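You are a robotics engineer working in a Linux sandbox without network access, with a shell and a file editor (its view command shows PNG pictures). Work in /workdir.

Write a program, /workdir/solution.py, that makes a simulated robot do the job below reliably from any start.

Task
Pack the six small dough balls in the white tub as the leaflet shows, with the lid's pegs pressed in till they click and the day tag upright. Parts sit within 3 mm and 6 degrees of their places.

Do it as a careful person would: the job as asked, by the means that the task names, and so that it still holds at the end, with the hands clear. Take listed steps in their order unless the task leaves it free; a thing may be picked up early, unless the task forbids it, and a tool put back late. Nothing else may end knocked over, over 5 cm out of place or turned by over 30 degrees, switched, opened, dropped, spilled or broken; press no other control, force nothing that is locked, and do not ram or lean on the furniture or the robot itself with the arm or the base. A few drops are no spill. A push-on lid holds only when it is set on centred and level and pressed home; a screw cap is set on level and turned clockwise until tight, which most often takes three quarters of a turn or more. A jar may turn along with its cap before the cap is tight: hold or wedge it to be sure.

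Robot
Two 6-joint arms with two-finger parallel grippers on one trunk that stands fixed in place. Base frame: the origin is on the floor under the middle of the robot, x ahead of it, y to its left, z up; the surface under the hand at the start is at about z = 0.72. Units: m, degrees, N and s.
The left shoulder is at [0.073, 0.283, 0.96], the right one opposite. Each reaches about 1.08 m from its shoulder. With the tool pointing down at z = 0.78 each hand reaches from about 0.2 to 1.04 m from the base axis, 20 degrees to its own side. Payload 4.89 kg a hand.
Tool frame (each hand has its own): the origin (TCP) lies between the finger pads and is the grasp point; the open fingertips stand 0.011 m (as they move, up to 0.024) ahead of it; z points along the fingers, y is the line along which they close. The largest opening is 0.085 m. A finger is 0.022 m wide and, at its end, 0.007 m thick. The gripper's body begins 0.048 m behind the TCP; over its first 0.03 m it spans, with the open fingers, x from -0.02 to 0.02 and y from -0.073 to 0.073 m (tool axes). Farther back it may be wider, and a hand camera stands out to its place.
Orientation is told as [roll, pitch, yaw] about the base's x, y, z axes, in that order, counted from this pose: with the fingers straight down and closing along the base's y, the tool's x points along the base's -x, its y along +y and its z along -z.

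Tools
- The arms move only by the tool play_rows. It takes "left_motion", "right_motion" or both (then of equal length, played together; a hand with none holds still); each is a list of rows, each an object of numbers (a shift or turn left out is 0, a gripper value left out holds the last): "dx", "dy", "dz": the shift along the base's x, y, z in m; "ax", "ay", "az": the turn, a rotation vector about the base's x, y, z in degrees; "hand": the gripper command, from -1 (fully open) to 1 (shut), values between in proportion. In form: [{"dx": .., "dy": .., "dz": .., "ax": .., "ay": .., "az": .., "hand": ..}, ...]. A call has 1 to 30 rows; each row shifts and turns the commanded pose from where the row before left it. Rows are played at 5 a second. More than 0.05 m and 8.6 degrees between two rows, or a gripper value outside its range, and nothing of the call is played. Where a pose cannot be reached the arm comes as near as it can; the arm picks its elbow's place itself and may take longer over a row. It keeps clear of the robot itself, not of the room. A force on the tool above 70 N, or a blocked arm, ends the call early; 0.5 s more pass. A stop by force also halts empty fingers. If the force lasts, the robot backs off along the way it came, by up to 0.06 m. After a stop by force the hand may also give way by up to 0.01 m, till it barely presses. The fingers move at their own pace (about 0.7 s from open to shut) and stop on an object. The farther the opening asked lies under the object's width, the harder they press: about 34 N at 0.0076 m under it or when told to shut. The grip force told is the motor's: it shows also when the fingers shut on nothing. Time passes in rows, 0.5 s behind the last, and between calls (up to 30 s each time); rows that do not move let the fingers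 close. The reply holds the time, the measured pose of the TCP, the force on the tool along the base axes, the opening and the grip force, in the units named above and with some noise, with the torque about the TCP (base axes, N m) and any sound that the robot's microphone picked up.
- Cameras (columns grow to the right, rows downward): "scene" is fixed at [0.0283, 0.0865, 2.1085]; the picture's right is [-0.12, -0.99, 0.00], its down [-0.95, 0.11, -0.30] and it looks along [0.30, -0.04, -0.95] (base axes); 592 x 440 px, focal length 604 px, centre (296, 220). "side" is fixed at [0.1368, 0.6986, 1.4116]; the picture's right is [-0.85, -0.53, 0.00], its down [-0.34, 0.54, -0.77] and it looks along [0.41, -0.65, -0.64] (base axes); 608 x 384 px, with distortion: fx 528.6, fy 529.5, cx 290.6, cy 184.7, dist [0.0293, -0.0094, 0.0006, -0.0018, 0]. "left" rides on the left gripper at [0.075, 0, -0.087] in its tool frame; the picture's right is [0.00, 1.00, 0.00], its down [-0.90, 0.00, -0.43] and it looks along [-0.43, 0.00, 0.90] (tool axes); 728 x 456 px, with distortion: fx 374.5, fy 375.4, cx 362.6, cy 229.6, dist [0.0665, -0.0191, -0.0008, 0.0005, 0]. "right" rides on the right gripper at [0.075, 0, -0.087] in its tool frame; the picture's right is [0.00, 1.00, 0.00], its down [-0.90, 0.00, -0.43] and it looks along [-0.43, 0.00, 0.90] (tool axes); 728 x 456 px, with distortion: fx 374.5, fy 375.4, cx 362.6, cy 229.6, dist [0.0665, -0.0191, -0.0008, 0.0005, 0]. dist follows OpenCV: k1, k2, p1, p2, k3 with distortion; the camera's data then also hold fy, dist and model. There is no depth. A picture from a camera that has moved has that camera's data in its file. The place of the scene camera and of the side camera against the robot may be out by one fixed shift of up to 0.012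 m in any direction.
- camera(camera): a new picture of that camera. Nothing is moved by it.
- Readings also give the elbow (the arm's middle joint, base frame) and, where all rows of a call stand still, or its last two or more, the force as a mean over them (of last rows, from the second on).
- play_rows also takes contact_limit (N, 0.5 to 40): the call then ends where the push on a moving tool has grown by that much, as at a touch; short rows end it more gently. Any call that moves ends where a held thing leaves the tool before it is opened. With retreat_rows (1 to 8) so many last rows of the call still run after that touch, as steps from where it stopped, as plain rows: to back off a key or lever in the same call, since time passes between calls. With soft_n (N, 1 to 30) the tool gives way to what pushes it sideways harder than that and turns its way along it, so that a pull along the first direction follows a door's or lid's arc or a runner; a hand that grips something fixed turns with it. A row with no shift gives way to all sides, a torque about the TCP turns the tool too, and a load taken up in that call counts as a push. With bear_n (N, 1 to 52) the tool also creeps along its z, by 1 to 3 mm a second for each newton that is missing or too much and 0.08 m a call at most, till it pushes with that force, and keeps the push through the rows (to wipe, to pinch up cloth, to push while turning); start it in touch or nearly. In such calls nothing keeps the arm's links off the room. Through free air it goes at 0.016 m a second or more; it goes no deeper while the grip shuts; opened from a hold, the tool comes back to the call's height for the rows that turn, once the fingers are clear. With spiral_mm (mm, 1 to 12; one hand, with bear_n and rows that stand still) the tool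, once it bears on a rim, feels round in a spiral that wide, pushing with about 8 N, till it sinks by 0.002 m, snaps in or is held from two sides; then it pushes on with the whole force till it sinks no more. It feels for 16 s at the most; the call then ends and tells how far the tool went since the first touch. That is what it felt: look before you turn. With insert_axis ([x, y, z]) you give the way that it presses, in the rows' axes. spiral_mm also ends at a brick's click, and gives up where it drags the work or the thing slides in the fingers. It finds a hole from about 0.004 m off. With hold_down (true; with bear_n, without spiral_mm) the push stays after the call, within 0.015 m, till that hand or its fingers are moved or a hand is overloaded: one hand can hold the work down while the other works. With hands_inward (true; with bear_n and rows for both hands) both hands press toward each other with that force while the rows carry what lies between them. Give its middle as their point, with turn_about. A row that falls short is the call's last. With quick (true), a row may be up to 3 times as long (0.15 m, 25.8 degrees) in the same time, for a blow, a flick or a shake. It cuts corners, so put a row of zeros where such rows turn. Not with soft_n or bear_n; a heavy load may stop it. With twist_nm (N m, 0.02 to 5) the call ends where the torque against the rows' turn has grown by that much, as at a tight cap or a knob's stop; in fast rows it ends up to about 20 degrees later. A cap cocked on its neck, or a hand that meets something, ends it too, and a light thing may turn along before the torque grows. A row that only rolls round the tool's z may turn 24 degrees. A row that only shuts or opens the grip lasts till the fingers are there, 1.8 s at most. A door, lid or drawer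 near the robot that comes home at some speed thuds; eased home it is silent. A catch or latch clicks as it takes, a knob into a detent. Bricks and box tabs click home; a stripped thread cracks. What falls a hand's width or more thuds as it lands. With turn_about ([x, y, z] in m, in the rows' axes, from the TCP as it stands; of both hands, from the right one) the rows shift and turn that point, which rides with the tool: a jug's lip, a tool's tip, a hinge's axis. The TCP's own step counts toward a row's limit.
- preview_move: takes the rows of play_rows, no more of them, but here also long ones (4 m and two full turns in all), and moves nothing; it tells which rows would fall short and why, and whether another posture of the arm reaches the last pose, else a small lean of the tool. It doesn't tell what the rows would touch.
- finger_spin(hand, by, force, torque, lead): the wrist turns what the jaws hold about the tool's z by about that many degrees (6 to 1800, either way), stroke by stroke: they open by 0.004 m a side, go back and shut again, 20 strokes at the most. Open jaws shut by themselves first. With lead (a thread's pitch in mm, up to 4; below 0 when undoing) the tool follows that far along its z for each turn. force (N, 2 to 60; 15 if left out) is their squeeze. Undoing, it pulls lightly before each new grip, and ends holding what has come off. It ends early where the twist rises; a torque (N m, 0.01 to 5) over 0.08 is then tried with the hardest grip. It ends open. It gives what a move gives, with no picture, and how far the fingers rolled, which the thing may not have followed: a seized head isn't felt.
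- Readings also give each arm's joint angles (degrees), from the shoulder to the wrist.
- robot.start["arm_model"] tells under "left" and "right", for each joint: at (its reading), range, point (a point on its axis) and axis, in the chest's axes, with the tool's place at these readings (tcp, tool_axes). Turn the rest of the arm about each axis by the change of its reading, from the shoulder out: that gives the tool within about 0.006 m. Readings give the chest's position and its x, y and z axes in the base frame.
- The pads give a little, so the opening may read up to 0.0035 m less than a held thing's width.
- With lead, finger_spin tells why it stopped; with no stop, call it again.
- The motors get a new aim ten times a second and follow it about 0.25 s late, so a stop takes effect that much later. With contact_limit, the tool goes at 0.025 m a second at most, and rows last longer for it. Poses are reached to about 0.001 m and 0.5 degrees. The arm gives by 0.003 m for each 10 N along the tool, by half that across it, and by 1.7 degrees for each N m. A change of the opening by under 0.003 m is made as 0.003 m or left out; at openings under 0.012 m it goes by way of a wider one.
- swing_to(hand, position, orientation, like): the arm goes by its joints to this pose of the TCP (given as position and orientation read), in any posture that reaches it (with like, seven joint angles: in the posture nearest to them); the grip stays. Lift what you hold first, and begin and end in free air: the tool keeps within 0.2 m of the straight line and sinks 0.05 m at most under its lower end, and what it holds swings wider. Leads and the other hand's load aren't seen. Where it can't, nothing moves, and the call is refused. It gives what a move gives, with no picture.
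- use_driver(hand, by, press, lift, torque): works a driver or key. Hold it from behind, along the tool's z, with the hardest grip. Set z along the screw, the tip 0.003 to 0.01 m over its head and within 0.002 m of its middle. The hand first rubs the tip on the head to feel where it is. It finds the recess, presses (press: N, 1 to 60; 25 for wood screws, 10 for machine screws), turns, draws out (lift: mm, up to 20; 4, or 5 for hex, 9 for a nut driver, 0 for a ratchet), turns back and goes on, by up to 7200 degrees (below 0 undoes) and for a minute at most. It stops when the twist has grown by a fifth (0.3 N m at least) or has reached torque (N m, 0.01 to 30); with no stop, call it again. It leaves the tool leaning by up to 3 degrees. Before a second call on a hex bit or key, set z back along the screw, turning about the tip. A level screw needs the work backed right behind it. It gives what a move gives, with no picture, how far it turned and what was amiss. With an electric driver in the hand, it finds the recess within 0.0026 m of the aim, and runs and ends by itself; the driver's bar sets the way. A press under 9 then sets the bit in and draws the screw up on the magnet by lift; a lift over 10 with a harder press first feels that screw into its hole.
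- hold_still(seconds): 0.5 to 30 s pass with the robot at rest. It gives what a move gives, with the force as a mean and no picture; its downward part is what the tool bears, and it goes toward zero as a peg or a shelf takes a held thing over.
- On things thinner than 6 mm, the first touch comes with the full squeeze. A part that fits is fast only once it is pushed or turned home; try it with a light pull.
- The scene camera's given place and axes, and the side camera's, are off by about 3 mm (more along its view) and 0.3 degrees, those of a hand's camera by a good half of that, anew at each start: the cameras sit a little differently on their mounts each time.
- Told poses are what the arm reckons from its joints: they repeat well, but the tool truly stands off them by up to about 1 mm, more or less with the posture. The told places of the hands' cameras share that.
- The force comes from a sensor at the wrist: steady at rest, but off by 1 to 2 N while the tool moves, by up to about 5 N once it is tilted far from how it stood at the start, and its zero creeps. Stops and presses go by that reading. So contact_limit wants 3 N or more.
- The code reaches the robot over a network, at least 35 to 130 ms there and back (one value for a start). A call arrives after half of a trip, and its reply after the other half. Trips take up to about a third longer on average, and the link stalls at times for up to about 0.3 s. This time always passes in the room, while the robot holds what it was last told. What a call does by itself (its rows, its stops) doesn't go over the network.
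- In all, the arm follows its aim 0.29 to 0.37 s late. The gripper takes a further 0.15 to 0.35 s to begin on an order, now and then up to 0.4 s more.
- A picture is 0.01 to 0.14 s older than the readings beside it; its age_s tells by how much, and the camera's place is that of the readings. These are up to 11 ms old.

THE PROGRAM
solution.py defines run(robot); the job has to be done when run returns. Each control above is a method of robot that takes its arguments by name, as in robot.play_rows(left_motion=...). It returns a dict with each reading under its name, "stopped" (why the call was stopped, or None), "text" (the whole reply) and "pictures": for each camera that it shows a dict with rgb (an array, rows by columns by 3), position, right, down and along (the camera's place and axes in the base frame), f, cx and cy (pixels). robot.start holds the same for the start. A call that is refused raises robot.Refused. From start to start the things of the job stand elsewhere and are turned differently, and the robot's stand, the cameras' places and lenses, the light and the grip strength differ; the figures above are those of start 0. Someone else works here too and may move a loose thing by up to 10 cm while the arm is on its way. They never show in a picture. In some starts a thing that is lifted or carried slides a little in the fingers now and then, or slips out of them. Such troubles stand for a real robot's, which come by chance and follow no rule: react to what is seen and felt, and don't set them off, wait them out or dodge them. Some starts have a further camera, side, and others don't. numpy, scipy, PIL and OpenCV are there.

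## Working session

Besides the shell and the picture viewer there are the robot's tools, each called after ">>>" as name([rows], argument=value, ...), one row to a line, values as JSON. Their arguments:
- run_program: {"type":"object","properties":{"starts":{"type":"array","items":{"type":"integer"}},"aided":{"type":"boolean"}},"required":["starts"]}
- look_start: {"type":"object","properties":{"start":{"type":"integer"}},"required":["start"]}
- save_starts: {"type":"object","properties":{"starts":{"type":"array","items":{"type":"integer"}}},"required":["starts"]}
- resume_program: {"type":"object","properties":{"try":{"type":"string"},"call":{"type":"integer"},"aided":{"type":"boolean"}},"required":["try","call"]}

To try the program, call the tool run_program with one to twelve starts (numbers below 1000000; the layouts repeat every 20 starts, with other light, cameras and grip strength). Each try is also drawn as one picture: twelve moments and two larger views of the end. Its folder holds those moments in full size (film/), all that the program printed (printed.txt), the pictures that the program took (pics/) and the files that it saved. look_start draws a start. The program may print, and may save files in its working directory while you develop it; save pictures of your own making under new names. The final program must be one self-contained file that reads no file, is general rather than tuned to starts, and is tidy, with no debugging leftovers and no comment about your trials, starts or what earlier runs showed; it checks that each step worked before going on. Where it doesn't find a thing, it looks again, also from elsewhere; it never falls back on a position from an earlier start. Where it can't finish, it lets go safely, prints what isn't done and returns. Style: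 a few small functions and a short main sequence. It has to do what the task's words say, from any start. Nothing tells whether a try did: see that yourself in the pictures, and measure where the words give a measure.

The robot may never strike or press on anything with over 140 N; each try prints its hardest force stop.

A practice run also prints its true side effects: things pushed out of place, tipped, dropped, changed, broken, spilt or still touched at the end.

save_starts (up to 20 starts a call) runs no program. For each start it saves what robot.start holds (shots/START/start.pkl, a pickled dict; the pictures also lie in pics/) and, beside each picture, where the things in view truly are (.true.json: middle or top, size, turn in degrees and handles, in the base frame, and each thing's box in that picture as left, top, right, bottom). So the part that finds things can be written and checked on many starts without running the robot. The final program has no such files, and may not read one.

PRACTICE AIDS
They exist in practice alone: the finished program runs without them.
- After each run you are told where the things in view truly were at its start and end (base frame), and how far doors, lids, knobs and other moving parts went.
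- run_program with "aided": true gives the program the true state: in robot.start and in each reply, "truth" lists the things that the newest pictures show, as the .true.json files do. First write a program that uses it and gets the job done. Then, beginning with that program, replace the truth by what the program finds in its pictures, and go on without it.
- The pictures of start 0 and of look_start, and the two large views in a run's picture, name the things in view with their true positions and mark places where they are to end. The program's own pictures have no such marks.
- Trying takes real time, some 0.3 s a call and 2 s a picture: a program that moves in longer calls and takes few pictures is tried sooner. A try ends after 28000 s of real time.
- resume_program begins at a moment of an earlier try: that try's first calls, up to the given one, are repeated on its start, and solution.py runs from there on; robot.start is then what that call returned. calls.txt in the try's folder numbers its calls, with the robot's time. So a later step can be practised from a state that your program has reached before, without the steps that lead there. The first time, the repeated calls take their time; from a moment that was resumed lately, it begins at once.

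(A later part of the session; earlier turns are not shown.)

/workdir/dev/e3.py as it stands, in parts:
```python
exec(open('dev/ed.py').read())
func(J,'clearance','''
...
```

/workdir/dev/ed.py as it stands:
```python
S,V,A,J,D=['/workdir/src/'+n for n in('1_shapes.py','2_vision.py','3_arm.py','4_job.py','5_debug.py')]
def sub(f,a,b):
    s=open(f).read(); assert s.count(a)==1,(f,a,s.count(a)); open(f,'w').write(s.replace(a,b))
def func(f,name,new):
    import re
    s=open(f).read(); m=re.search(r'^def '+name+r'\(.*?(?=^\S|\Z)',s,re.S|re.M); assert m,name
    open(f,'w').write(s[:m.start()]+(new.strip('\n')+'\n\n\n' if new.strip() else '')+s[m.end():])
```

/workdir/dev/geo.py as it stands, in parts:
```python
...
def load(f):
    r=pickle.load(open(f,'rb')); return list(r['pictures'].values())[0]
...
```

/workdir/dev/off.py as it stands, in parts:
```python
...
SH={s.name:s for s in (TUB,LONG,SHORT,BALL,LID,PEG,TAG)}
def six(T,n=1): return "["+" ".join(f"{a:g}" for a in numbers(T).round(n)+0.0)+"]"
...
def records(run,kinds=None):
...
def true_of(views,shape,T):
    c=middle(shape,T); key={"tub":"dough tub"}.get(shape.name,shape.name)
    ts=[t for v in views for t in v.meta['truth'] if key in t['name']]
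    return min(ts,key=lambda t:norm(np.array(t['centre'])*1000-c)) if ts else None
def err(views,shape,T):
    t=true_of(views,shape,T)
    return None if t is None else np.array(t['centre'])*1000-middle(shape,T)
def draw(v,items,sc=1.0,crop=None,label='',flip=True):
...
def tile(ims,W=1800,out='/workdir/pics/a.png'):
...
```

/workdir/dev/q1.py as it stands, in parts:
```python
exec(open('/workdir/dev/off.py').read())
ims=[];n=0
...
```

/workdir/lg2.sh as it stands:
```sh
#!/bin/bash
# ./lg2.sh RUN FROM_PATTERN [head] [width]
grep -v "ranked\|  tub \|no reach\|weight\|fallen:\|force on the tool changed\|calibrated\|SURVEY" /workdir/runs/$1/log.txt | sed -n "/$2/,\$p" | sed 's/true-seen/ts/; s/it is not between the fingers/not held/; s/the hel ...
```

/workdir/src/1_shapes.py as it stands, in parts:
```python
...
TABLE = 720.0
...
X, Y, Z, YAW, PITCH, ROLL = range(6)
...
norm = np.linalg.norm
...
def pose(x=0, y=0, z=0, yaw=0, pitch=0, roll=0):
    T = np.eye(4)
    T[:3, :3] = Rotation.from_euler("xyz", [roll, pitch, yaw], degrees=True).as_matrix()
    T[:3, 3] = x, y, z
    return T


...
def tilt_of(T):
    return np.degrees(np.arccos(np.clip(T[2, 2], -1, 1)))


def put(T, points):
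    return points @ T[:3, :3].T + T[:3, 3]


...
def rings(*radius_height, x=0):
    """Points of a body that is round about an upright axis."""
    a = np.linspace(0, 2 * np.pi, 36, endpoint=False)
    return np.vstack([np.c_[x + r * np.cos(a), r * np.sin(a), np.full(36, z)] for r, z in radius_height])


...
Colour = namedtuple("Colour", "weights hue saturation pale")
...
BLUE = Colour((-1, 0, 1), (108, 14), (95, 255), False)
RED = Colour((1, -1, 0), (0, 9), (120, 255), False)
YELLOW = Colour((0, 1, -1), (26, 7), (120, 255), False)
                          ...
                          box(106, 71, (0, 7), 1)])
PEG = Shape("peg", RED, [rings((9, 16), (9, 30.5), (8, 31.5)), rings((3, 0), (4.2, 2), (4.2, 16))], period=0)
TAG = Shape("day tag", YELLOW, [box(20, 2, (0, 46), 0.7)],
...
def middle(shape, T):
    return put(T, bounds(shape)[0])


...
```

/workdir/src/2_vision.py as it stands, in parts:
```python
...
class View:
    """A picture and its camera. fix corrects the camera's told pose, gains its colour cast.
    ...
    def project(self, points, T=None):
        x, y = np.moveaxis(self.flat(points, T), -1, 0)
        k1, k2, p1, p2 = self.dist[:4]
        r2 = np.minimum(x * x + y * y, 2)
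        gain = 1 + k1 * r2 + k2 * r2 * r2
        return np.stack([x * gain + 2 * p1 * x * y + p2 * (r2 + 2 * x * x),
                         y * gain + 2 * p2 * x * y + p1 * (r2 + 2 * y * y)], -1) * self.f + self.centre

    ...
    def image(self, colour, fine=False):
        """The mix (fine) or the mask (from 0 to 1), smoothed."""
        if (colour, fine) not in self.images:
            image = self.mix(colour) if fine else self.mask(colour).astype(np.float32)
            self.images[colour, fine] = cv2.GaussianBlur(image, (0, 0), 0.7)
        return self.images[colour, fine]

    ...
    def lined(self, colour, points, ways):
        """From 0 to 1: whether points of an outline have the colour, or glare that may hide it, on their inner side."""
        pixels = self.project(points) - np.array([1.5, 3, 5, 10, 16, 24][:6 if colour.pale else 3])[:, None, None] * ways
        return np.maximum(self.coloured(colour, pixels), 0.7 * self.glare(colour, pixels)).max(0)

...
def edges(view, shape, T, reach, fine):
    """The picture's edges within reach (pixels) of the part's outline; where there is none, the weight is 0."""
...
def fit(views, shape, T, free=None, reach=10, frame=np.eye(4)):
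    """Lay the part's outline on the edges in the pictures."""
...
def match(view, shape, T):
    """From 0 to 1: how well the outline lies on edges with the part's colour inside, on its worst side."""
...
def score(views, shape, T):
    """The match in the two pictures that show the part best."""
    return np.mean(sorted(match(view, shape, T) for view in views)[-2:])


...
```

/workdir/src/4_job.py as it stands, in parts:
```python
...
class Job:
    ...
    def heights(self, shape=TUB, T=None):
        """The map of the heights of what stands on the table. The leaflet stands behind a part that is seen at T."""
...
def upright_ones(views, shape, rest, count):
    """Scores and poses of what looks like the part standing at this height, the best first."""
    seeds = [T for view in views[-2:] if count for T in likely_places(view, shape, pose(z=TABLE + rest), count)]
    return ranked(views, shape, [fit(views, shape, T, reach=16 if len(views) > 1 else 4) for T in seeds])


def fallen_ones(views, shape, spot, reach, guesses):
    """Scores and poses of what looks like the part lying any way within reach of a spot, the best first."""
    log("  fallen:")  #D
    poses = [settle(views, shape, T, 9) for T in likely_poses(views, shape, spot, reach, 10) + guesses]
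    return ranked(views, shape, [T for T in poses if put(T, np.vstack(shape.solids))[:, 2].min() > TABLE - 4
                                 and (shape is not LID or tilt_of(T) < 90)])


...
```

View /workdir/pics/a.png

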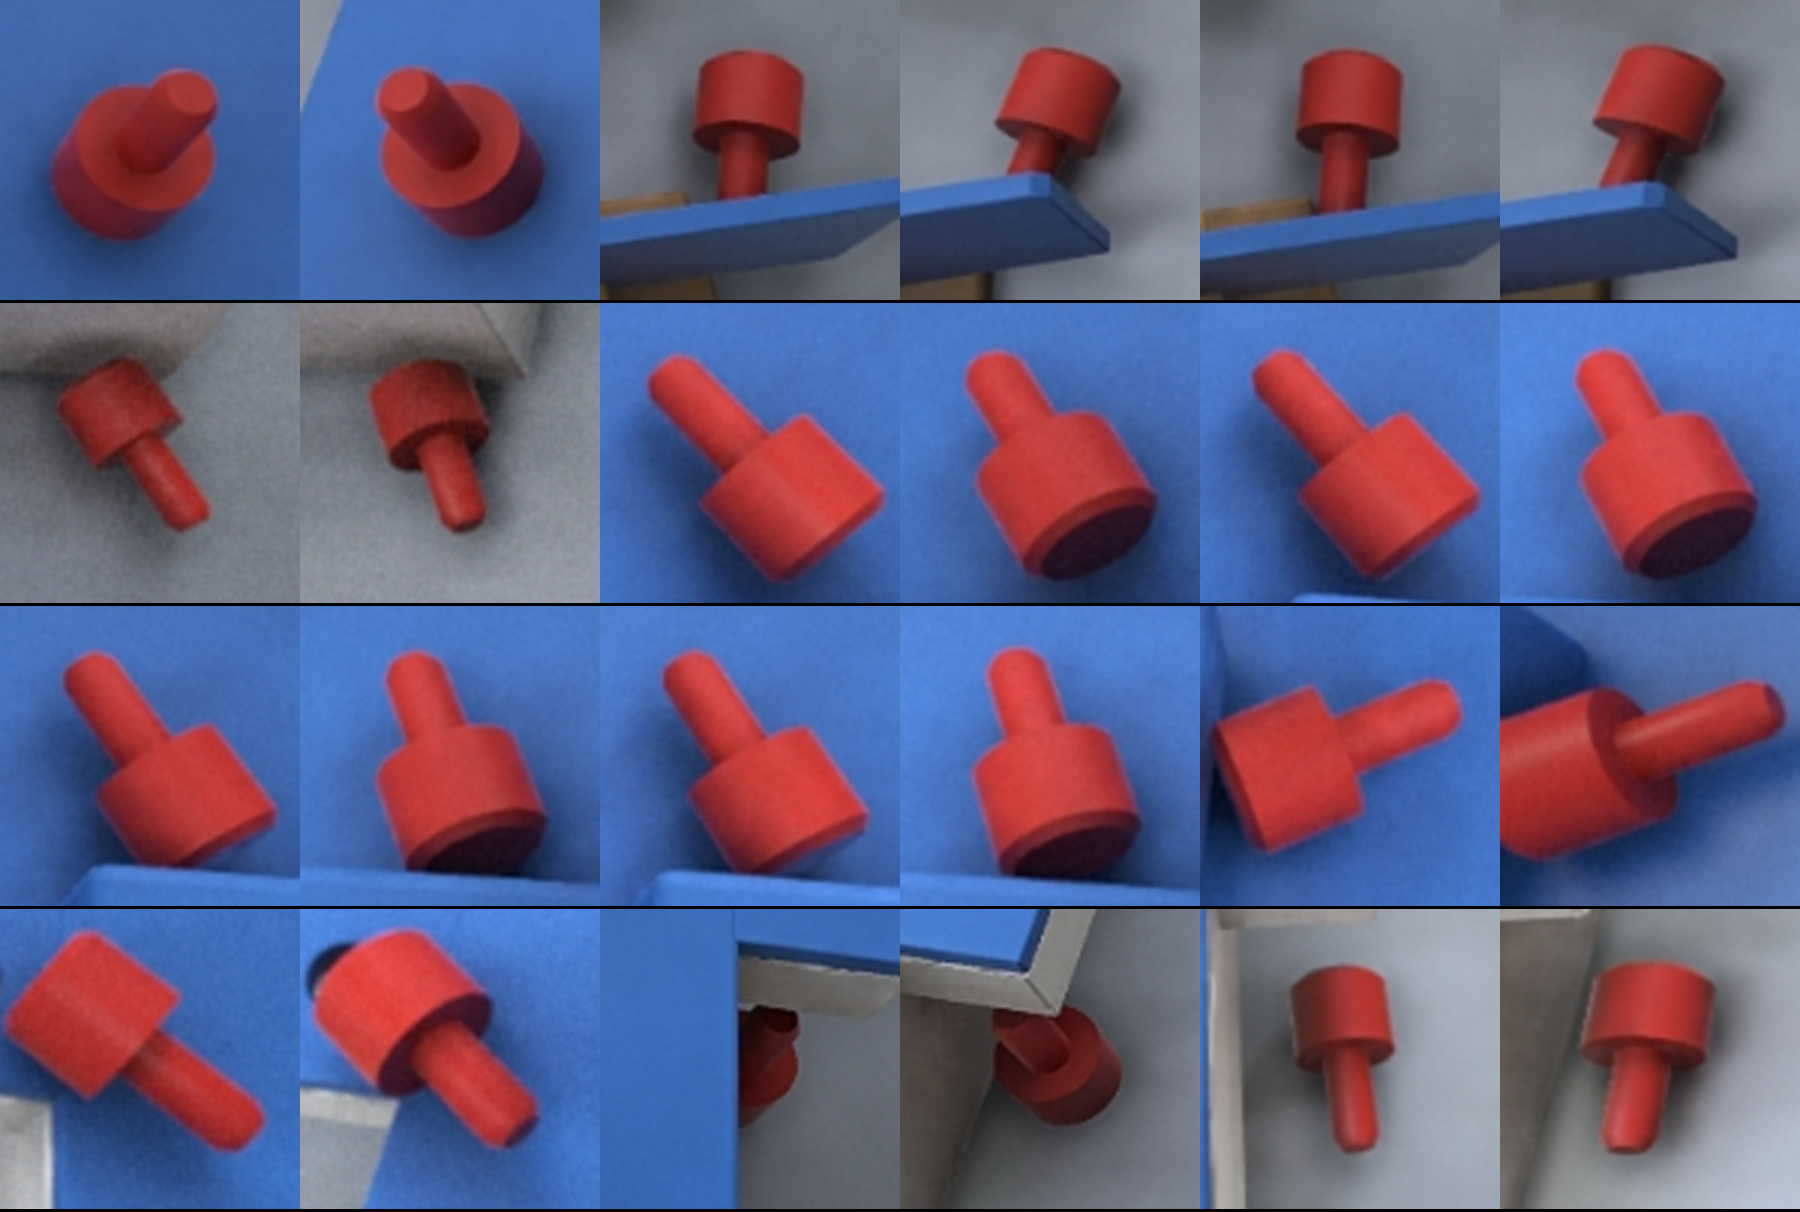

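```bash
cd /workdir && cat > dev/q2.py <<'EOF'
exec(open('/workdir/dev/off.py').read())
cases=[]
for run in sorted(glob.glob('runs/026_*')):
  last=None
  for kind,a in records(os.path.basename(run),['inspect']):
    views,shape,T=a[:3]
    t=true_of(views,shape,T)
    if shape.name in('peg','day tag') and t and t['tilt']>20:
        c=np.array(t['centre'])*1000
        if last is not None and norm(c-last)<3: continue
        last=c
        for v in views: v.images={}; v.heights=v.heights[100:1000].copy().astype(np.float16)
        cases.append((os.path.basename(run),shape.name,[v.__dict__ for v in views],T,t))
pickle.dump(cases,open('dev/small.pkl','wb')); print(len(cases))
EOF
python dev/q2.py; cat >> dev/off.py <<'EOF'
def small_cases():
    for run,name,ds,T,t in pickle.load(open('/workdir/dev/small.pkl','rb')):
        views=[]
        for d in ds:
            v=View.__new__(View); v.__dict__.update(d); h=np.full((1300,1800),TABLE,np.float32); h[100:1000]=v.heights; v.heights=h; views.append(v)
        yield run,SH[name],views,T,t
EOF
cat > dev/q3.py <<'EOF'
exec(open('/workdir/dev/off.py').read())
def peg(p): return PEG._replace(solids=[rings((p[0],p[1]),(p[0],31.5-p[4]),(p[0]-p[4],31.5)),rings((p[2]-p[3],0),(p[2],p[5]),(p[2],p[1]))])
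p0=np.array([9,17.3,3.9,1,1,1.5]); good=[]
for run,shape,views,T,t in small_cases():
    if shape is not PEG: continue
    c=np.array(t['centre'])*1000; sh=peg(p0)
    g=[pose(*c,yaw,0,t['tilt'])@pose(z=-15.75) for yaw in range(0,360,20)]
    s,P=max(((score(views,sh,P),P) for P in (fit(views,sh,P,(X,Y,Z,PITCH,ROLL),9,pose(z=16)) for P in g)),key=lambda c:c[0])
    print(run,round(s,2),round(score(views,PEG,fit(views,PEG,P,(X,Y,Z,PITCH,ROLL),4,pose(z=16))),2),six(P),(c-middle(sh,P)).round(1),t['tilt'],t['yaw'])
    if s>0.7: good.append((views,P))
def cost(p):
    sh=peg(p); tot=0
    for views,P in good[:7]:
        P=fit(views,sh,P,(X,Y,Z,PITCH,ROLL),2.5,pose(z=16))
        for v in views:
            e=edges(v,sh,P,2.5,True); tot+=np.mean(np.where(e.weight>0,np.minimum(e.offset**2,2),2))
    return tot
best=cost(p0)
for it in range(2):
  for i in range(6):
    for d in (0.3/(it+1),-0.3/(it+1)):
        while True:
            p=p0.copy(); p[i]+=d; c=cost(p)
            if c<best-1e-3: best,p0=c,p
            else: break
  print(p0,best)
EOF
time python dev/q3.py
```

```text
26
026_start1 0.65 0.65 [716.4 -0.2 808 180 0.6 -179.7] [-0.6  0.3 -0.3] 180 110.0
026_start1 0.61 0.34 [529 -181.4 728.8 78.3 -0.3 88.6] [ 0.6 -0.4 -0.2] 90 78.0
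026_start1 0.79 0.69 [530.3 -178.2 728.2 81.4 -0.3 88.4] [ 0.1 -0.5  0.4] 90 80.0
026_start11 0.98 0.9 [598.6 -301.4 731.4 151 0 94.5] [ 0.8  0.7 -1.1] 90 152.0
026_start16 0.83 0.54 [479 -152.9 729.7 93.1 0 90.1] [ 0.3  0.1 -0.6] 90 93.0
026_start2 0.87 0.54 [437.7 -138 730.1 97.8 0.1 93.3] [ 0.7 -0.1 -0.2] 90 97.0
026_start2 0.9 0.71 [575.4 -332.4 707.5 -4.7 -11.8 18.5] [ 1.  -0.9 -0.1] 22 -48.0
026_start3 0.85 0.67 [443.6 -111.5 730.1 -61.5 0 93.2] [-0.8  0.  -0.2] 90 118.0
026_start3 0.77 0.55 [563.2 -33.2 805.2 168.5 0 88.1] [-0.4  0.8  0.3] 90 -12.0
026_start3 0.77 0.74 [570.6 -30 806.3 179.7 -0.1 91.7] [-0.6  0.3  0.2] 90 2.0
026_start5 0.87 0.63 [447 -176 729.9 115.7 0 92.1] [-0.1 -0.9 -0.3] 90 -65.0
026_start5 0.67 0.53 [609.5 -42 785 -53.5 0 89.2] [ 0.2 -0.7 -0.3] 90 127.0
026_start5 0.66 0.46 [607.5 -45.2 784.6 -56.3 0 89.9] [-0.4 -0.1  0.4] 90 124.0
026_start5 0.46 0.36 [603.8 -47.7 785.4 -63 1 90.2] [ 0.2 -0.1 -0.3] 90 117.0
026_start5 0.44 0.36 [605.1 -51.9 784.7 -65.7 0 89.2] [ 0.2 -0.7  0. ] 90 115.0
026_start5 0.87 0.62 [602.1 -53.7 784.9 -65.9 0 89.6] [ 0.2 -0.9 -0.1] 90 114.0
026_start7 0.78 0.57 [609.4 -53.8 785.7 136 -0.1 91.4] [-0.4 -0.5 -0.3] 90 136.0
026_start7 0.5 0.45 [581.7 -267.9 752.7 0 -0.7 -179.8] [-0.9 -0.2 -0.9] 180 -177.0
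026_start9 0.76 0.74 [431.5 -27 786.2 151.1 -0.1 92.8] [ 0.9  1.3 -0.4] 90 152.0
026_start9 0.75 0.55 [435.1 -26 782.4 150.3 1 84.3] [0.2 1.4 0. ] 84 143.0
026_start9 0.73 0.5 [431.5 89.7 733.1 5.5 -4.5 96.9] [-0.2  0.8 -0.2] 100 10.0
026_start9 0.89 0.59 [480.1 -296.2 729.2 -109.7 0 91.2] [-0.2 -0.1  0.2] 90 70.0
[ 8.7 17.3  3.9  1.6  1.   1.5] 9.592049675244786
[ 8.7 17.3  3.9  1.6  1.   1.5] 9.592049675244786
real	0m26.331s
user	0m25.612s
sys	0m0.451s
```

```bash
cd /workdir && python - <<'EOF'
exec(open('dev/ed.py').read())
sub(S,"[rings((9, 16), (9, 30.5), (8, 31.5)), rings((3, 0), (4.2, 2), (4.2, 16))]","[rings((8.8, 17.3), (8.8, 30.5), (7.8, 31.5)), rings((2.5, 0), (3.9, 1.5), (3.9, 17.3))]")
EOF
cat > dev/q4.py <<'EOF'
exec(open('/workdir/dev/off.py').read())
ims=[]
for i,(run,shape,views,T,t) in enumerate(small_cases()):
    if shape is not PEG: continue
    c=np.array(t['centre'])*1000; sh=PEG
    g=[pose(*c,t['yaw']+yaw,0,t['tilt'])@pose(z=-15.75) for yaw in (0,180)]
    s,P=max(((score(views,sh,P),P) for P in (fit(views,sh,P,(X,Y,Z,PITCH,ROLL),9,pose(z=16)) for P in g)),key=lambda c:c[0])
    print(i,run,round(s,2))
    if s<0.75:
      for v in views:
        u=v.project(c).astype(int); x,y=np.clip(u-50,0,(628,356))
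        im=cv2.resize(v.rgb[y:y+100,x:x+100,::-1],None,fx=3,fy=3,interpolation=cv2.INTER_CUBIC)
        m=cv2.resize(v.image(RED)[y:y+100,x:x+100],None,fx=3,fy=3)>0.5
        cs,_=cv2.findContours(m.astype(np.uint8),cv2.RETR_LIST,cv2.CHAIN_APPROX_SIMPLE); cv2.drawContours(im,cs,-1,(255,255,255),1)
        e=edges(v,sh,P,4,True); pts=v.project(put(P,e.points)); li=v.lined(RED,put(P,e.points),e.ways)
        slack=1.2+0.6*v.f[0]/norm(c-v.T[:3,3])
        for p,w,o,l in zip(pts,e.weight,e.offset,li):
            cv2.circle(im,tuple(((p-(x,y)+.5)*3).astype(int)),2,(0,255,0) if w>.5 and abs(o)<slack and l>.5 else (0,255,255) if l>.5 else (255,0,255),-1)
        cv2.putText(im,f"{i} {match(v,sh,P):.2f}",(4,14),0,.5,(0,255,255),1); ims.append(im)
tile(ims[:24],1800)
EOF
python dev/q4.py | tr '\n' ';'
```

```text
0 026_start1 0.6;1 026_start1 0.6;2 026_start1 0.82;3 026_start11 0.91;5 026_start16 0.87;7 026_start2 0.84;8 026_start2 0.78;9 026_start3 0.9;10 026_start3 0.88;11 026_start3 0.78;13 026_start5 0.78;14 026_start5 0.66;15 026_start5 0.66;16 026_start5 0.48;17 026_start5 0.41;18 026_start5 0.91;19 026_start7 0.82;20 026_start7 0.44;21 026_start9 0.87;22 026_start9 0.7;23 026_start9 0.71;24 026_start9 0.84;
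```

View /workdir/pics/a.png

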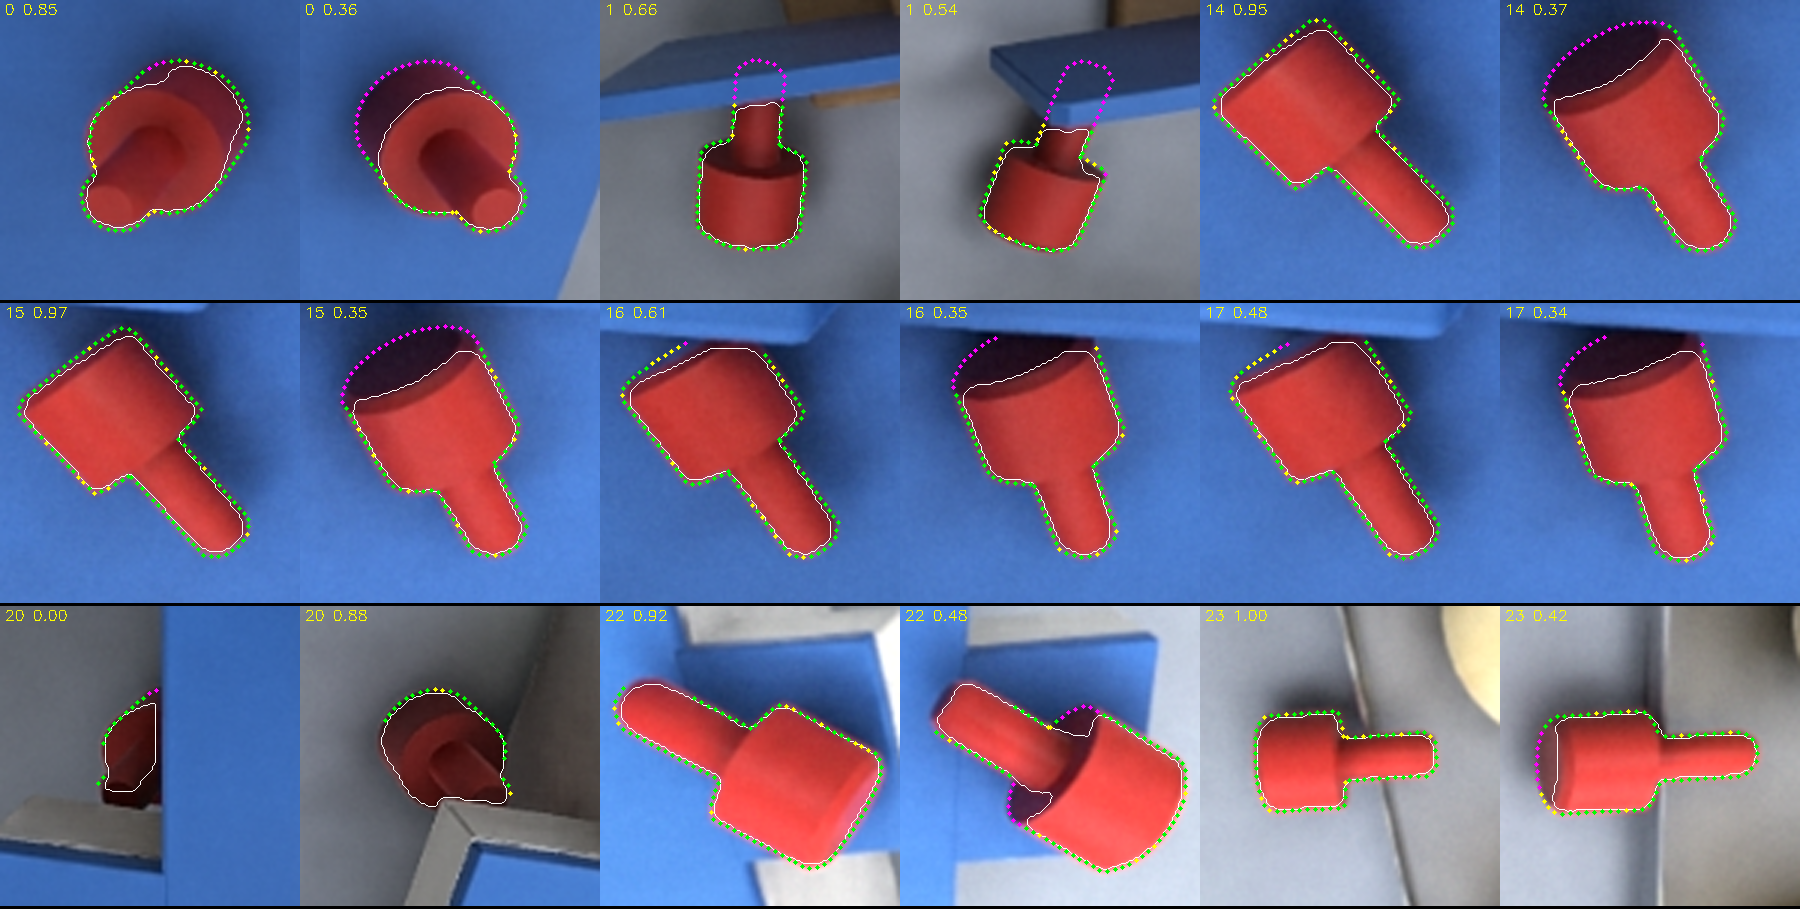

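```bash
cd /workdir && python - <<'EOF'
exec(open('dev/ed.py').read())
sub(S,"RED = Colour((1, -1, 0), (0, 9), (120, 255), False)","RED = Colour((1, -1, 0), (164, 25), (85, 255), False)")
EOF
python dev/q4.py | tr '\n' ';'; cat > dev/q5.py <<'EOF'
exec(open('/workdir/dev/off.py').read())
import time
for i,(run,shape,views,T,t) in enumerate(small_cases()):
    c=np.array(t['centre'])*1000; t0=time.time()
    found=fallen_ones(views,shape,c[:2]+(3,-4),30,[])
    s,P=(found+[(0,T)])[0]
    wrong=[v for v,Q in found if norm(c-middle(shape,Q))>2.5]
    print(i,run[4:],shape.name,f"{s:.2f}",(c-middle(shape,P)).round(1),round(tilt_of(P)),t['tilt'],"| best wrong %.2f"%max(wrong+[0]),"n right",len(found)-len(wrong),f"{time.time()-t0:.1f}s")
EOF
python dev/q5.py
```

```text
0 026_start1 0.98;1 026_start1 0.66;2 026_start1 0.82;3 026_start11 0.92;5 026_start16 0.89;7 026_start2 0.92;8 026_start2 0.83;9 026_start3 0.96;10 026_start3 0.94;11 026_start3 0.86;13 026_start5 0.95;14 026_start5 0.79;15 026_start5 0.92;16 026_start5 0.6;17 026_start5 0.71;18 026_start5 0.94;19 026_start7 0.98;20 026_start7 0.46;21 026_start9 0.9;22 026_start9 0.95;23 026_start9 0.93;24 026_start9 0.95;0 start1 peg 1.00 [-0.6  0.1 -0.1] 180 180 | best wrong 0.78 n right 8 1.1s
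1 start1 peg 0.42 [-5.4  1.1 -8.6] 158 90 | best wrong 0.42 n right 0 1.2s
2 start1 peg 0.81 [ 0.3 -0.6 -0.5] 90 90 | best wrong 0.46 n right 1 1.2s
3 start11 peg 0.97 [ 0.9  0.8 -1.1] 91 90 | best wrong 0.67 n right 2 1.3s
4 start11 day tag 0.86 [-0.1 -0.2 -0.1] 90 90 | best wrong 0.18 n right 8 1.2s
5 start16 peg 0.94 [ 0.3  0.1 -0.8] 90 90 | best wrong 0.41 n right 5 1.3s
6 start16 day tag 0.91 [-1.  -0.  -0.1] 90 90 | best wrong 0.27 n right 8 1.5s
7 start2 peg 0.94 [ 1.5  0.1 -0.6] 91 90 | best wrong 0.30 n right 6 1.1s
8 start2 peg 0.80 [  3.7   3.8 -15.3] 163 22 | best wrong 0.80 n right 0 1.3s
9 start3 peg 0.96 [-0.5  0.2 -0.4] 90 90 | best wrong 0.47 n right 4 1.2s
10 start3 peg 1.00 [-0.2  0.6 -0.2] 88 90 | best wrong 0.70 n right 2 1.2s
11 start3 peg 0.59 [ 1.4 -0.7 -4.3] 122 90 | best wrong 0.59 n right 1 1.2s
12 start3 day tag 0.95 [0.5 0.7 0.2] 90 90 | best wrong 0.25 n right 2 1.3s
13 start5 peg 0.95 [ 0.7 -0.5 -0.6] 90 90 | best wrong 0.39 n right 4 1.1s
14 start5 peg 0.83 [ 0.4 -0.6 -0.7] 90 90 | best wrong 0.61 n right 3 1.1s
15 start5 peg 0.90 [-0.4 -0.1  0.2] 90 90 | best wrong 0.51 n right 3 1.2s
16 start5 peg 0.56 [ 0.3 -0.1 -0.5] 90 90 | best wrong 0.46 n right 1 1.3s
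17 start5 peg 0.80 [ 0.1 -0.8 -0.2] 90 90 | best wrong 0.53 n right 3 1.3s
18 start5 peg 1.00 [-0.1 -0.7 -0.8] 90 90 | best wrong 0.61 n right 4 1.2s
19 start7 peg 0.98 [-0.3 -0.6 -0.6] 91 90 | best wrong 0.53 n right 8 1.1s
20 start7 peg 0.87 [ 0.1 -0.5  0.1] 174 180 | best wrong 0.00 n right 6 1.1s
21 start9 peg 0.96 [0.5 1.1 0.3] 90 90 | best wrong 0.37 n right 5 1.2s
22 start9 peg 0.97 [0.1 1.3 0.1] 83 84 | best wrong 0.62 n right 2 1.3s
23 start9 peg 0.80 [ 0.5  1.5 -2.2] 90 100 | best wrong 0.80 n right 0 1.2s
24 start9 peg 0.97 [ 0.  -0.1 -0.1] 89 90 | best wrong 0.55 n right 5 1.0s
25 start9 day tag 0.98 [ 0.7 -0.1  0. ] 90 90 | best wrong 0.24 n right 8 1.1s
```

```bash
cd /workdir && ./lg2.sh 026_start3 "PRACTICE DROP day" 12; echo; ./lg2.sh 026_start11 "PRACTICE DROP peg" 42; echo; ./lg2.sh 026_start9 "PRACTICE DROP day" 14
```

```text
PRACTICE DROP day tag 4 [62 -113 146 94 0 0]
FAILED not held [459 -42 866 -1 0 0] 697.6 | since grasp 8.5 s 353 mm
  inspect day tag [413.2 -190.6 739.8 173.7 89.2 -101.5] FREE 1.0 | ts [0.8 0.5 0.3] tilt 90
NOROOM [413 -191 740 174 89 -102]
  inspect day tag [412.8 -190.1 740 139.1 87.2 -136.9] FREE 0.72 | ts [ 0.8 -0.1  0.8] tilt 90
NOROOM [413 -190 740 139 87 -137]
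  inspect day tag [413.6 -190.4 739 0 -90 95.1] FREE 1.0 | ts [0.3 0.3 1. ] tilt 90
NOROOM [414 -190 739 0 -90 95]
  inspect day tag [413.6 -190.5 739.6 0 -90 95.2] FREE 0.78 | ts [0.4 0.5 0.4] tilt 90
NOROOM [414 -191 740 0 -90 95]
  inspect day tag [416.4 -189.1 740 -162.2 -80.9 -102.1] FREE 0.84 | ts [-2.8 -1.   0.8] tilt 90
NOROOM [416 -189 740 -162 -81 -102]

PRACTICE DROP peg 0 [191 -110 139 81 0 0]
FAILED not held [660 -244 859 -6 0 0] 348.8 | since grasp 7.7 s 222 mm
  inspect peg [598.9 -301.1 730.4 -29.2 5.9 -92.9] FREE 0.91 | ts [ 0.5  0.3 -0.7] tilt 90
  options right 61 122[0 18 2 0 -90 -90] 127[0 18 2 0 90 -90]
  last look [-0.7 -0.1 0 0 0 0] 0.36 1.0 | ts [ 0.8  1.  -0.7] tilt 90
    felt [605.2 -301.8 747.7 61 3 15] [ 1.2 -0.3  0.3] [0.5 0.3 1.2]
  gripped 0 8.2 38.7 [0.3 0.2 1. ]
  in hand 1.6 [ 0.3 -0.  -0.5] -3.8 0.96 | true in hand [ 0.7  0.1 -0.3] tilt 43
    felt [699.2 19 900.4 -0.2 -0.8 -41.8] [-0.7  0.  -0.5] [-0.6  1.7  0.1]
    ! left  ['left hand out of reach, approached as far as the arm can: row 5 (row 5: joint 3 at its end (1 is at '] [764.4 -163.7 864.1 2.4
FAILED the left arm was stopped on its way [764 -164 864 2 0 0] 433.8 
  inspect peg [606.4 -287.8 720 -0.2 0 0] level 0.94 | ts [ 0.6 -0.2  0.2] tilt 0
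  options right 48 1[0 0 43 0 0 0] 2[0 0 43 0 0 0]
  last look [0.3 -0.3 0 0 0 0] 0.95 1.0 | ts [0.3 0.2 0.2] tilt 0
    felt [606.5 -288.3 762.1 0 0 0] [-0.2 -0.1 -0.2] [0.2 0.3 0.5]
  gripped 0 17.7 38.4 [0.2 0.2 0.3]
    felt [766.4 -170.9 821.6 2.9 0 -0.2] [-0.1  0.1  0.5] [0.3 0.3 0. ]
    ! right row 5 (right hand): sank ['heard: snap'] [766.8 -171 800.8 3.3 -0.6 -0.3] [-2.8  0.8  3.2] 17.7
    depth [ 0.3  0.  -1.3] True
  SITS? [0. 0. 0.] 0.0
STEP day tag 521.8
  inspect day tag [537.3 -368.1 725 -105.9 0 0] level 1.0 | ts [-0.3  0.1  0. ] tilt 0
  options right 4 2[0 -4 50 90 0 0] 62[0 2 55 90 30 0]
  last look [-0.1 0.1 0 0 0 0] 0.93 1.0 | ts [-0.2 -0.1  0. ] tilt 0
    felt [533.2 -366.7 774.1 -15.9 0.1 -0.3] [-0.2  0.1 -0.2] [0.  0.4 0.2]
  gripped 0 40.1 38.7 [-0.2  0.2  0.4]
PRACTICE DROP day tag 6 [-1 -92 145 90 0 0]
FAILED not held [668 -51 865 3 0 0] 557.1 | since grasp 8.8 s 435 mm
  inspect day tag [615 -221.9 740.1 0 -90 87.6] FREE 0.86 | ts [-0.1 -0.2 -0.1] tilt 90
NOROOM [615 -222 740 0 -90 88]
  inspect day tag [614 -245 763.5 -92.3 0 -180] FREE 0.48 | ts [ 0.   0.  -0.5] tilt 90
  options right 16 145[0 12 -1 90 -45 180] 146[0 12 -1 -90 45 180]
  last look [0.9 -2.4 0 0 0 0] 0.33 1.0 | ts [-0.5  2.5  0.1] tilt 90
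    felt [627.7 -247.9 765.5 -2.2 45 0.2] [1.6 0.  2.1] [1.8 1.1 1.3]
  gripped 0 45.9 39.0 [1.6 1.  1.1]
FAILED not held [628 -248 766 -2 45 0] 608.6 | since grasp 0.0 s 0 mm
  inspect day tag [614.6 -224.1 739.9 -138 89.7 -46.1] FREE 1.0 | ts [0.2 0.1 0. ] tilt 90
NOROOM [615 -224 740 -138 90 -46]
  inspect day tag [614.6 -224.2 740.7 -0.7 89.5 91.2] FREE 1.0 | ts [ 0.1  0.2 -0.7] tilt 90
NOROOM [615 -224 741 -1 89 91]
  inspect day tag [614.5 -224.4 739.8 0 90 91.6] FREE 0.98 | ts [0.2 0.4 0.2] tilt 90
NOROOM [614 -224 740 0 90 92]

PRACTICE DROP day tag 0 [116 -161 151 85 30 0]
FAILED not held [304 -257 871 -1 30 0] 953.0 | since grasp 7.8 s 230 mm
  inspect day tag [267.5 -370.7 722 120.5 0 90] FREE 0.98 | ts [ 0.7 -0.   0. ] tilt 90
NOROOM [268 -371 722 121 0 90]
  inspect day tag [267.9 -370.3 722.3 -59.5 0 -90] FREE 0.97 | ts [ 0.3 -0.4 -0.3] tilt 90
NOROOM [268 -370 722 -60 0 -90]
  inspect day tag [267.9 -370.5 722.1 -59.6 0 -90] FREE 0.98 | ts [ 0.3 -0.1 -0.1] tilt 90
NOROOM [268 -371 722 -60 0 -90]
    ! right  ['right hand out of reach, approached as far as the arm can: row 17 (row 17: the arm would meet the ro'] [290.1 -362.6 836.5 12
FAILED the right arm was stopped on its way [290 -363 836 121 0 0] 1247.2 
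  inspect day tag [267.9 -370.6 722.5 -59.4 0 -90] FREE 0.98 | ts [ 0.3 -0.1 -0.5] tilt 90
NOROOM [268 -371 723 -59 0 -90]
  inspect day tag [267.9 -370.7 721.9 120.5 0 90] FREE 0.98 | ts [ 0.3 -0.   0.1] tilt 90
NOROOM [268 -371 722 120 0 90]
```

```bash
cd /workdir && grep -v "ranked\|no reach\|weight\|fallen:\|force on the tool changed\|calibrated\|SURVEY\|options\|last look" runs/026_start16/log.txt | sed 's/true-seen/ts/' | cut -c1-130 | head -90
```

```text
  tub [ 53.82   0.2  -91.68] 0.58
  tub [-33.    43.2    1.46] 0.51
STEP lid 92.1
  inspect lid [612.4 -243.5 720 -176.6 0 0] level 0.95 | ts [-0.4  0.5  0. ] tilt 0
  tub [-0.06  0.25  0.02] 0.83
    felt [612.3 -243.5 757.6 3.5 0 -0.4] [-0.1 -0.1 -0. ] [-0.2 -0.7  1.1]
  gripped 0 16.0 37.7 [ 0.  -0.8  1.3]
PRACTICE DROP lid 6 [25 -3 110 172 0 0]
FAILED it is not between the fingers [644 9 830 82 0 0] 145.2 | since grasp 8.9 s 327 mm
  tub [ 0.16 -0.2  -0.03] 0.46
  inspect lid [628 -138.8 753.4 38.3 -10.3 13] FREE 0.95 | ts [-1.1  0.4  0.2] tilt 16
    felt [627.9 -149.4 789.8 38 -10.5 13.2] [ 0.  -0.2  0.2] [ 1.  -0.8  1. ]
  gripped 0 16.0 37.6 [ 0.8 -0.7  2.5]
    felt [612.2 -243.4 757.4 3.6 -0.2 0.1] [-0.   0.1  4.6] [ 1.  -0.6  2.1]
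    depth [-0.   0.1 -0.4] False
  inspect lid [612 -243.8 720 -176.4 0 0] level 0.96 | ts [-0.   0.8  0. ] tilt 0
  tub [ 0.08 -0.05  0.01] 0.82
    felt [612.3 -244 757.2 3.8 0.4 0.3] [ 0.3 -0.3 -0.4] [ 1.  -0.4  1.3]
  gripped 0 16.0 38.0 [ 1.1 -0.2  1.1]
    felt [647.8 34.4 802.6 90.1 0.1 -0.1] [0.5 0.1 5.4] [1.3 0.2 0.5]
    depth [0.5 0.1 0.4] False
  inspect lid [647.7 34.1 765 -90.1 0 0] level 0.95 | ts [-0.7 -0.1  0. ] tilt 0
  SITS? [-0.1  0.3  0. ] 0.0
STEP peg 291.4
  inspect peg [417.5 -213.4 725 0 0 0] level 0.99 | ts [-0.5  0.4  0.2] tilt 0
  tub [-0.25  0.53  0.07] 0.98
    felt [417.6 -213 766.7 15.1 -0.2 -0.3] [ 0.2  0.1 -0.6] [1.4 0.  0.5]
  gripped 0 18.1 37.8 [0.4 0.1 0.7]
PRACTICE DROP peg 9 [-124 1 138 90 0 0]
FAILED it is not between the fingers [648 158 858 0 0 0] 344.8 | since grasp 9.5 s 530 mm
  tub [-0.17 -0.22 -0.06] 0.93
  tub [0.21 0.2  0.07] 0.93
  inspect peg [573.4 36.6 775.9 -80.6 0 0] FREE 0.72 | ts [-0.4  0.4  0.3] tilt 0
  tub [-0.32 -0.04 -0.11] 0.93
    felt [573.2 36.9 818.3 29.8 0.2 0.3] [-0.4  0.1  0.1] [0.5 0.1 1.3]
  gripped 0 18.1 38.0 [ 0.5 -0.2  1.3]
    felt [647.3 158.6 821.7 -0.2 -0.2 -0.1] [-0.5  0.1  0.2] [0.5 0.1 1.2]
    ! right row 5 (right hand): it sank and bears again, or is held fro ['heard: snap'] [646.8 158.5 800.4 -0.2 -0.1 -0.2] [ 0.7 -
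    depth [-1.  -0.  -2.1] True
  SITS? [0. 0. 0.] 0.0
STEP peg 412.0
  inspect peg [428.9 -172 725 0 0 0] level 0.93 | ts [0.1 1.  0.2] tilt 0
  tub [-0.01  0.03  0.03] 0.91
    felt [428.5 -171.3 767.3 15.2 0.1 -0.3] [-0.6  0.4  0. ] [ 1.3 -0.3  1.2]
  gripped 0 18.1 38.1 [ 1.3 -0.1  0.9]
    ! right  ['heard: thud'] [584.8 -112.7 859 4.5 -0.1 0] [ 1.1 -0.5  0.1] 26.5
PRACTICE DROP peg 1 [147 -63 139 95 0 0]
FAILED it is not between the fingers [585 -113 859 5 0 0] 446.1 | since grasp 8.0 s 258 mm
  tub [ 0.09 -0.24 -0.01] 0.94
  inspect peg [479.8 -153 728.8 -86.5 7.5 -88] FREE 0.85 | ts [-0.5  0.1 -0.3] tilt 90
    felt [482.4 -152.5 745.3 3.4 -1.9 0.2] [ 0.4  0.5 -1.2] [ 0.7 -0.4  0.5]
  gripped 0 7.6 37.5 [ 0.9 -0.3  0.6]
  in hand 4.2 [-3.5  0.   1.2] 3.5 1.0 | true in hand [-1.  1. -0.] tilt 47
    felt [588.1 16.6 895.4 -0.8 -0.4 -48.7] [ 0.  -0.1 -0.7] [-0.6 -1.6  1.4]
  tub [ 0.7  -0.08  0.03] 0.89
    felt [647.4 -90.3 822.5 0 0 0] [ 0.1 -0.1  0.5] [-0.1  0.3  1. ]
    ! left row 5 (left hand): it sank and bears again, or is held from ['heard: snap'] [647.7 -90.6 800.3 0.1 0 0.3] [-0.9  0.5  2
    depth [ 0.4 -0.4 -2.7] True
  SITS? [0. 0. 0.] 0.0
STEP day tag 546.5
  inspect day tag [402.9 -265.3 725 -106 0 0] level 0.97 | ts [-0.9  0.3  0. ] tilt 0
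  tub [-0.58  0.42  0.03] 0.87
    felt [399.7 -264.5 774.2 -16.2 -0.4 0] [ 0.9 -0.4 -0.1] [ 0.7 -0.1  0.4]
  gripped 0 39.9 37.0 [ 1.  -0.2  1.2]
    ! right  ['heard: thud'] [556.6 34.1 866.1 -0.3 0.2 0.2] [ 0.8 -0.6  0. ] 47.7
PRACTICE DROP day tag 8 [0 -91 146 90 0 0]
FAILED it is not between the fingers [557 34 866 0 0 0] 589.1 | since grasp 8.9 s 430 mm
  tub [ 0.12 -0.2  -0.02] 0.92
  inspect day tag [551.9 -135.8 722.1 157.2 0 -90] FREE 0.91 | ts [-1.  -0.  -0.1] tilt 90
    felt [547.5 -145 740.9 67.1 0 -0.3] [-0.   0.6  2.5] [ 0.3 -0.9  0.7]
  gripped 0 39.9 37.1 [-0.2 -0.7  5.3]
  in hand 8.6 [7.1 0.  4.3] 1.5 0.36 | true in hand [-0.1 -0.9  0.5] tilt 45
    felt [589.8 22.2 897.3 -89.1 -44.7 -1.3] [0.8 0.  0.4] [-0.1 -1.1  1.8]
  tub [ 0.65 -0.2   0.  ] 0.82
    felt [555.5 33.2 796.9 -0.2 -0.4 0] [ 0.3 -0.5 19.9] [-0.6  0.6  2. ]
    ! left row 5 (left hand): it sank and bears again, or is held from [] [552.9 33.4 780.8 0.4 -0.6 -0.3] [0.4 0.9 1.7] 39.9
    depth [-2.3 -0.3  0.8] False
  tub [ 0.06 -0.05 -0.01] 0.86
  tub [ 0.45 -0.41  0.04] 0.44
  inspect day tag [557.3 32.9 730 -90.2 0 0] level 0.78 | ts [-0.3  0.1  0. ] tilt 0
  SITS? [ 0.7 -1.8  0. ] 0.1
```

```bash
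cd /workdir && head -12 runs/026_start16/log.txt | cut -c1-200; for d in runs/02[56]_*; do echo -n "$(grep -m1 '  tub ' $d/log.txt | awk '{print $NF}') "; done; python - <<'EOF'
exec(open('/workdir/dev/off.py').read())
ims=[]
for n,(kind,a) in enumerate(records('026_start16',['tub'])):
    views,shape,T=a[:3]
    s,P=upright_ones(views,shape,0,3)[0]
    print(s,six(P),err(views,shape,P),[round(match(v,shape,P),2) for v in views])
    ims+= [draw(v,[(shape,P)],0.82,label=f"{match(v,shape,P):.2f}") for v in views]
    if n==1: break
tile(ims,1800)
EOF
```

```text
  ranked tub 0.91[593 7 720 -92 0 0] 0.33[593 -15 720 -92 0 0]
  ranked tub 0.58[604 0 720 -92 0 0]
  tub [ 53.82   0.2  -91.68] 0.58
calibrated left [-18.41 0.72 5.39 -8.43 6.1 0.06] [601.37 3.16 720 -81.81 0 0] [1.01 1.01 1.  ] [0.49, 0.37, 0.16, 0.01, 0.07]
  ranked tub 0.51[648 32 720 -90 0 0]
  tub [-33.    43.2    1.46] 0.51
calibrated left [0.9 0 2.26 -0.16 0.15 0.23] [646.74 33.47 720 -90.11 0 0] [1.   1.01 1.  ] [0.95, 0.87, 0.97, 0.97, 0.84]
calibrated right [-0.29 -0.8 2.03 0.11 0.13 0.11] [647.15 34.04 720 -90.14 0 0] [1.03 1.02 1.  ] [0.91, 0.95, 0.94, 0.94, 0.76]
STEP lid 92.1
  ranked lid 0.94[603 -236 720 -176 0 0]
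 SURVEY lid [ 603. -236.]
  ranked lid 0.96[612 -243 720 -177 0 0]
0.75 0.93 0.85 0.82 0.75 0.93 0.89 0.9 0.91 0.73 0.82 0.86 0.86 0.82 0.58 0.9 0.81 0.7 0.77 0.72 0.5829517323112906 [603.8 0.2 720 -91.7 0 0] [ -1.87   0.54 -12.5 ] [0.37, 0.8, 0.32]
0.5142453969296934 [648 31.9 720 -90.2 0 0] [ -1.01   2.05 -12.5 ] [0.58, 0.45, 0.35]
```

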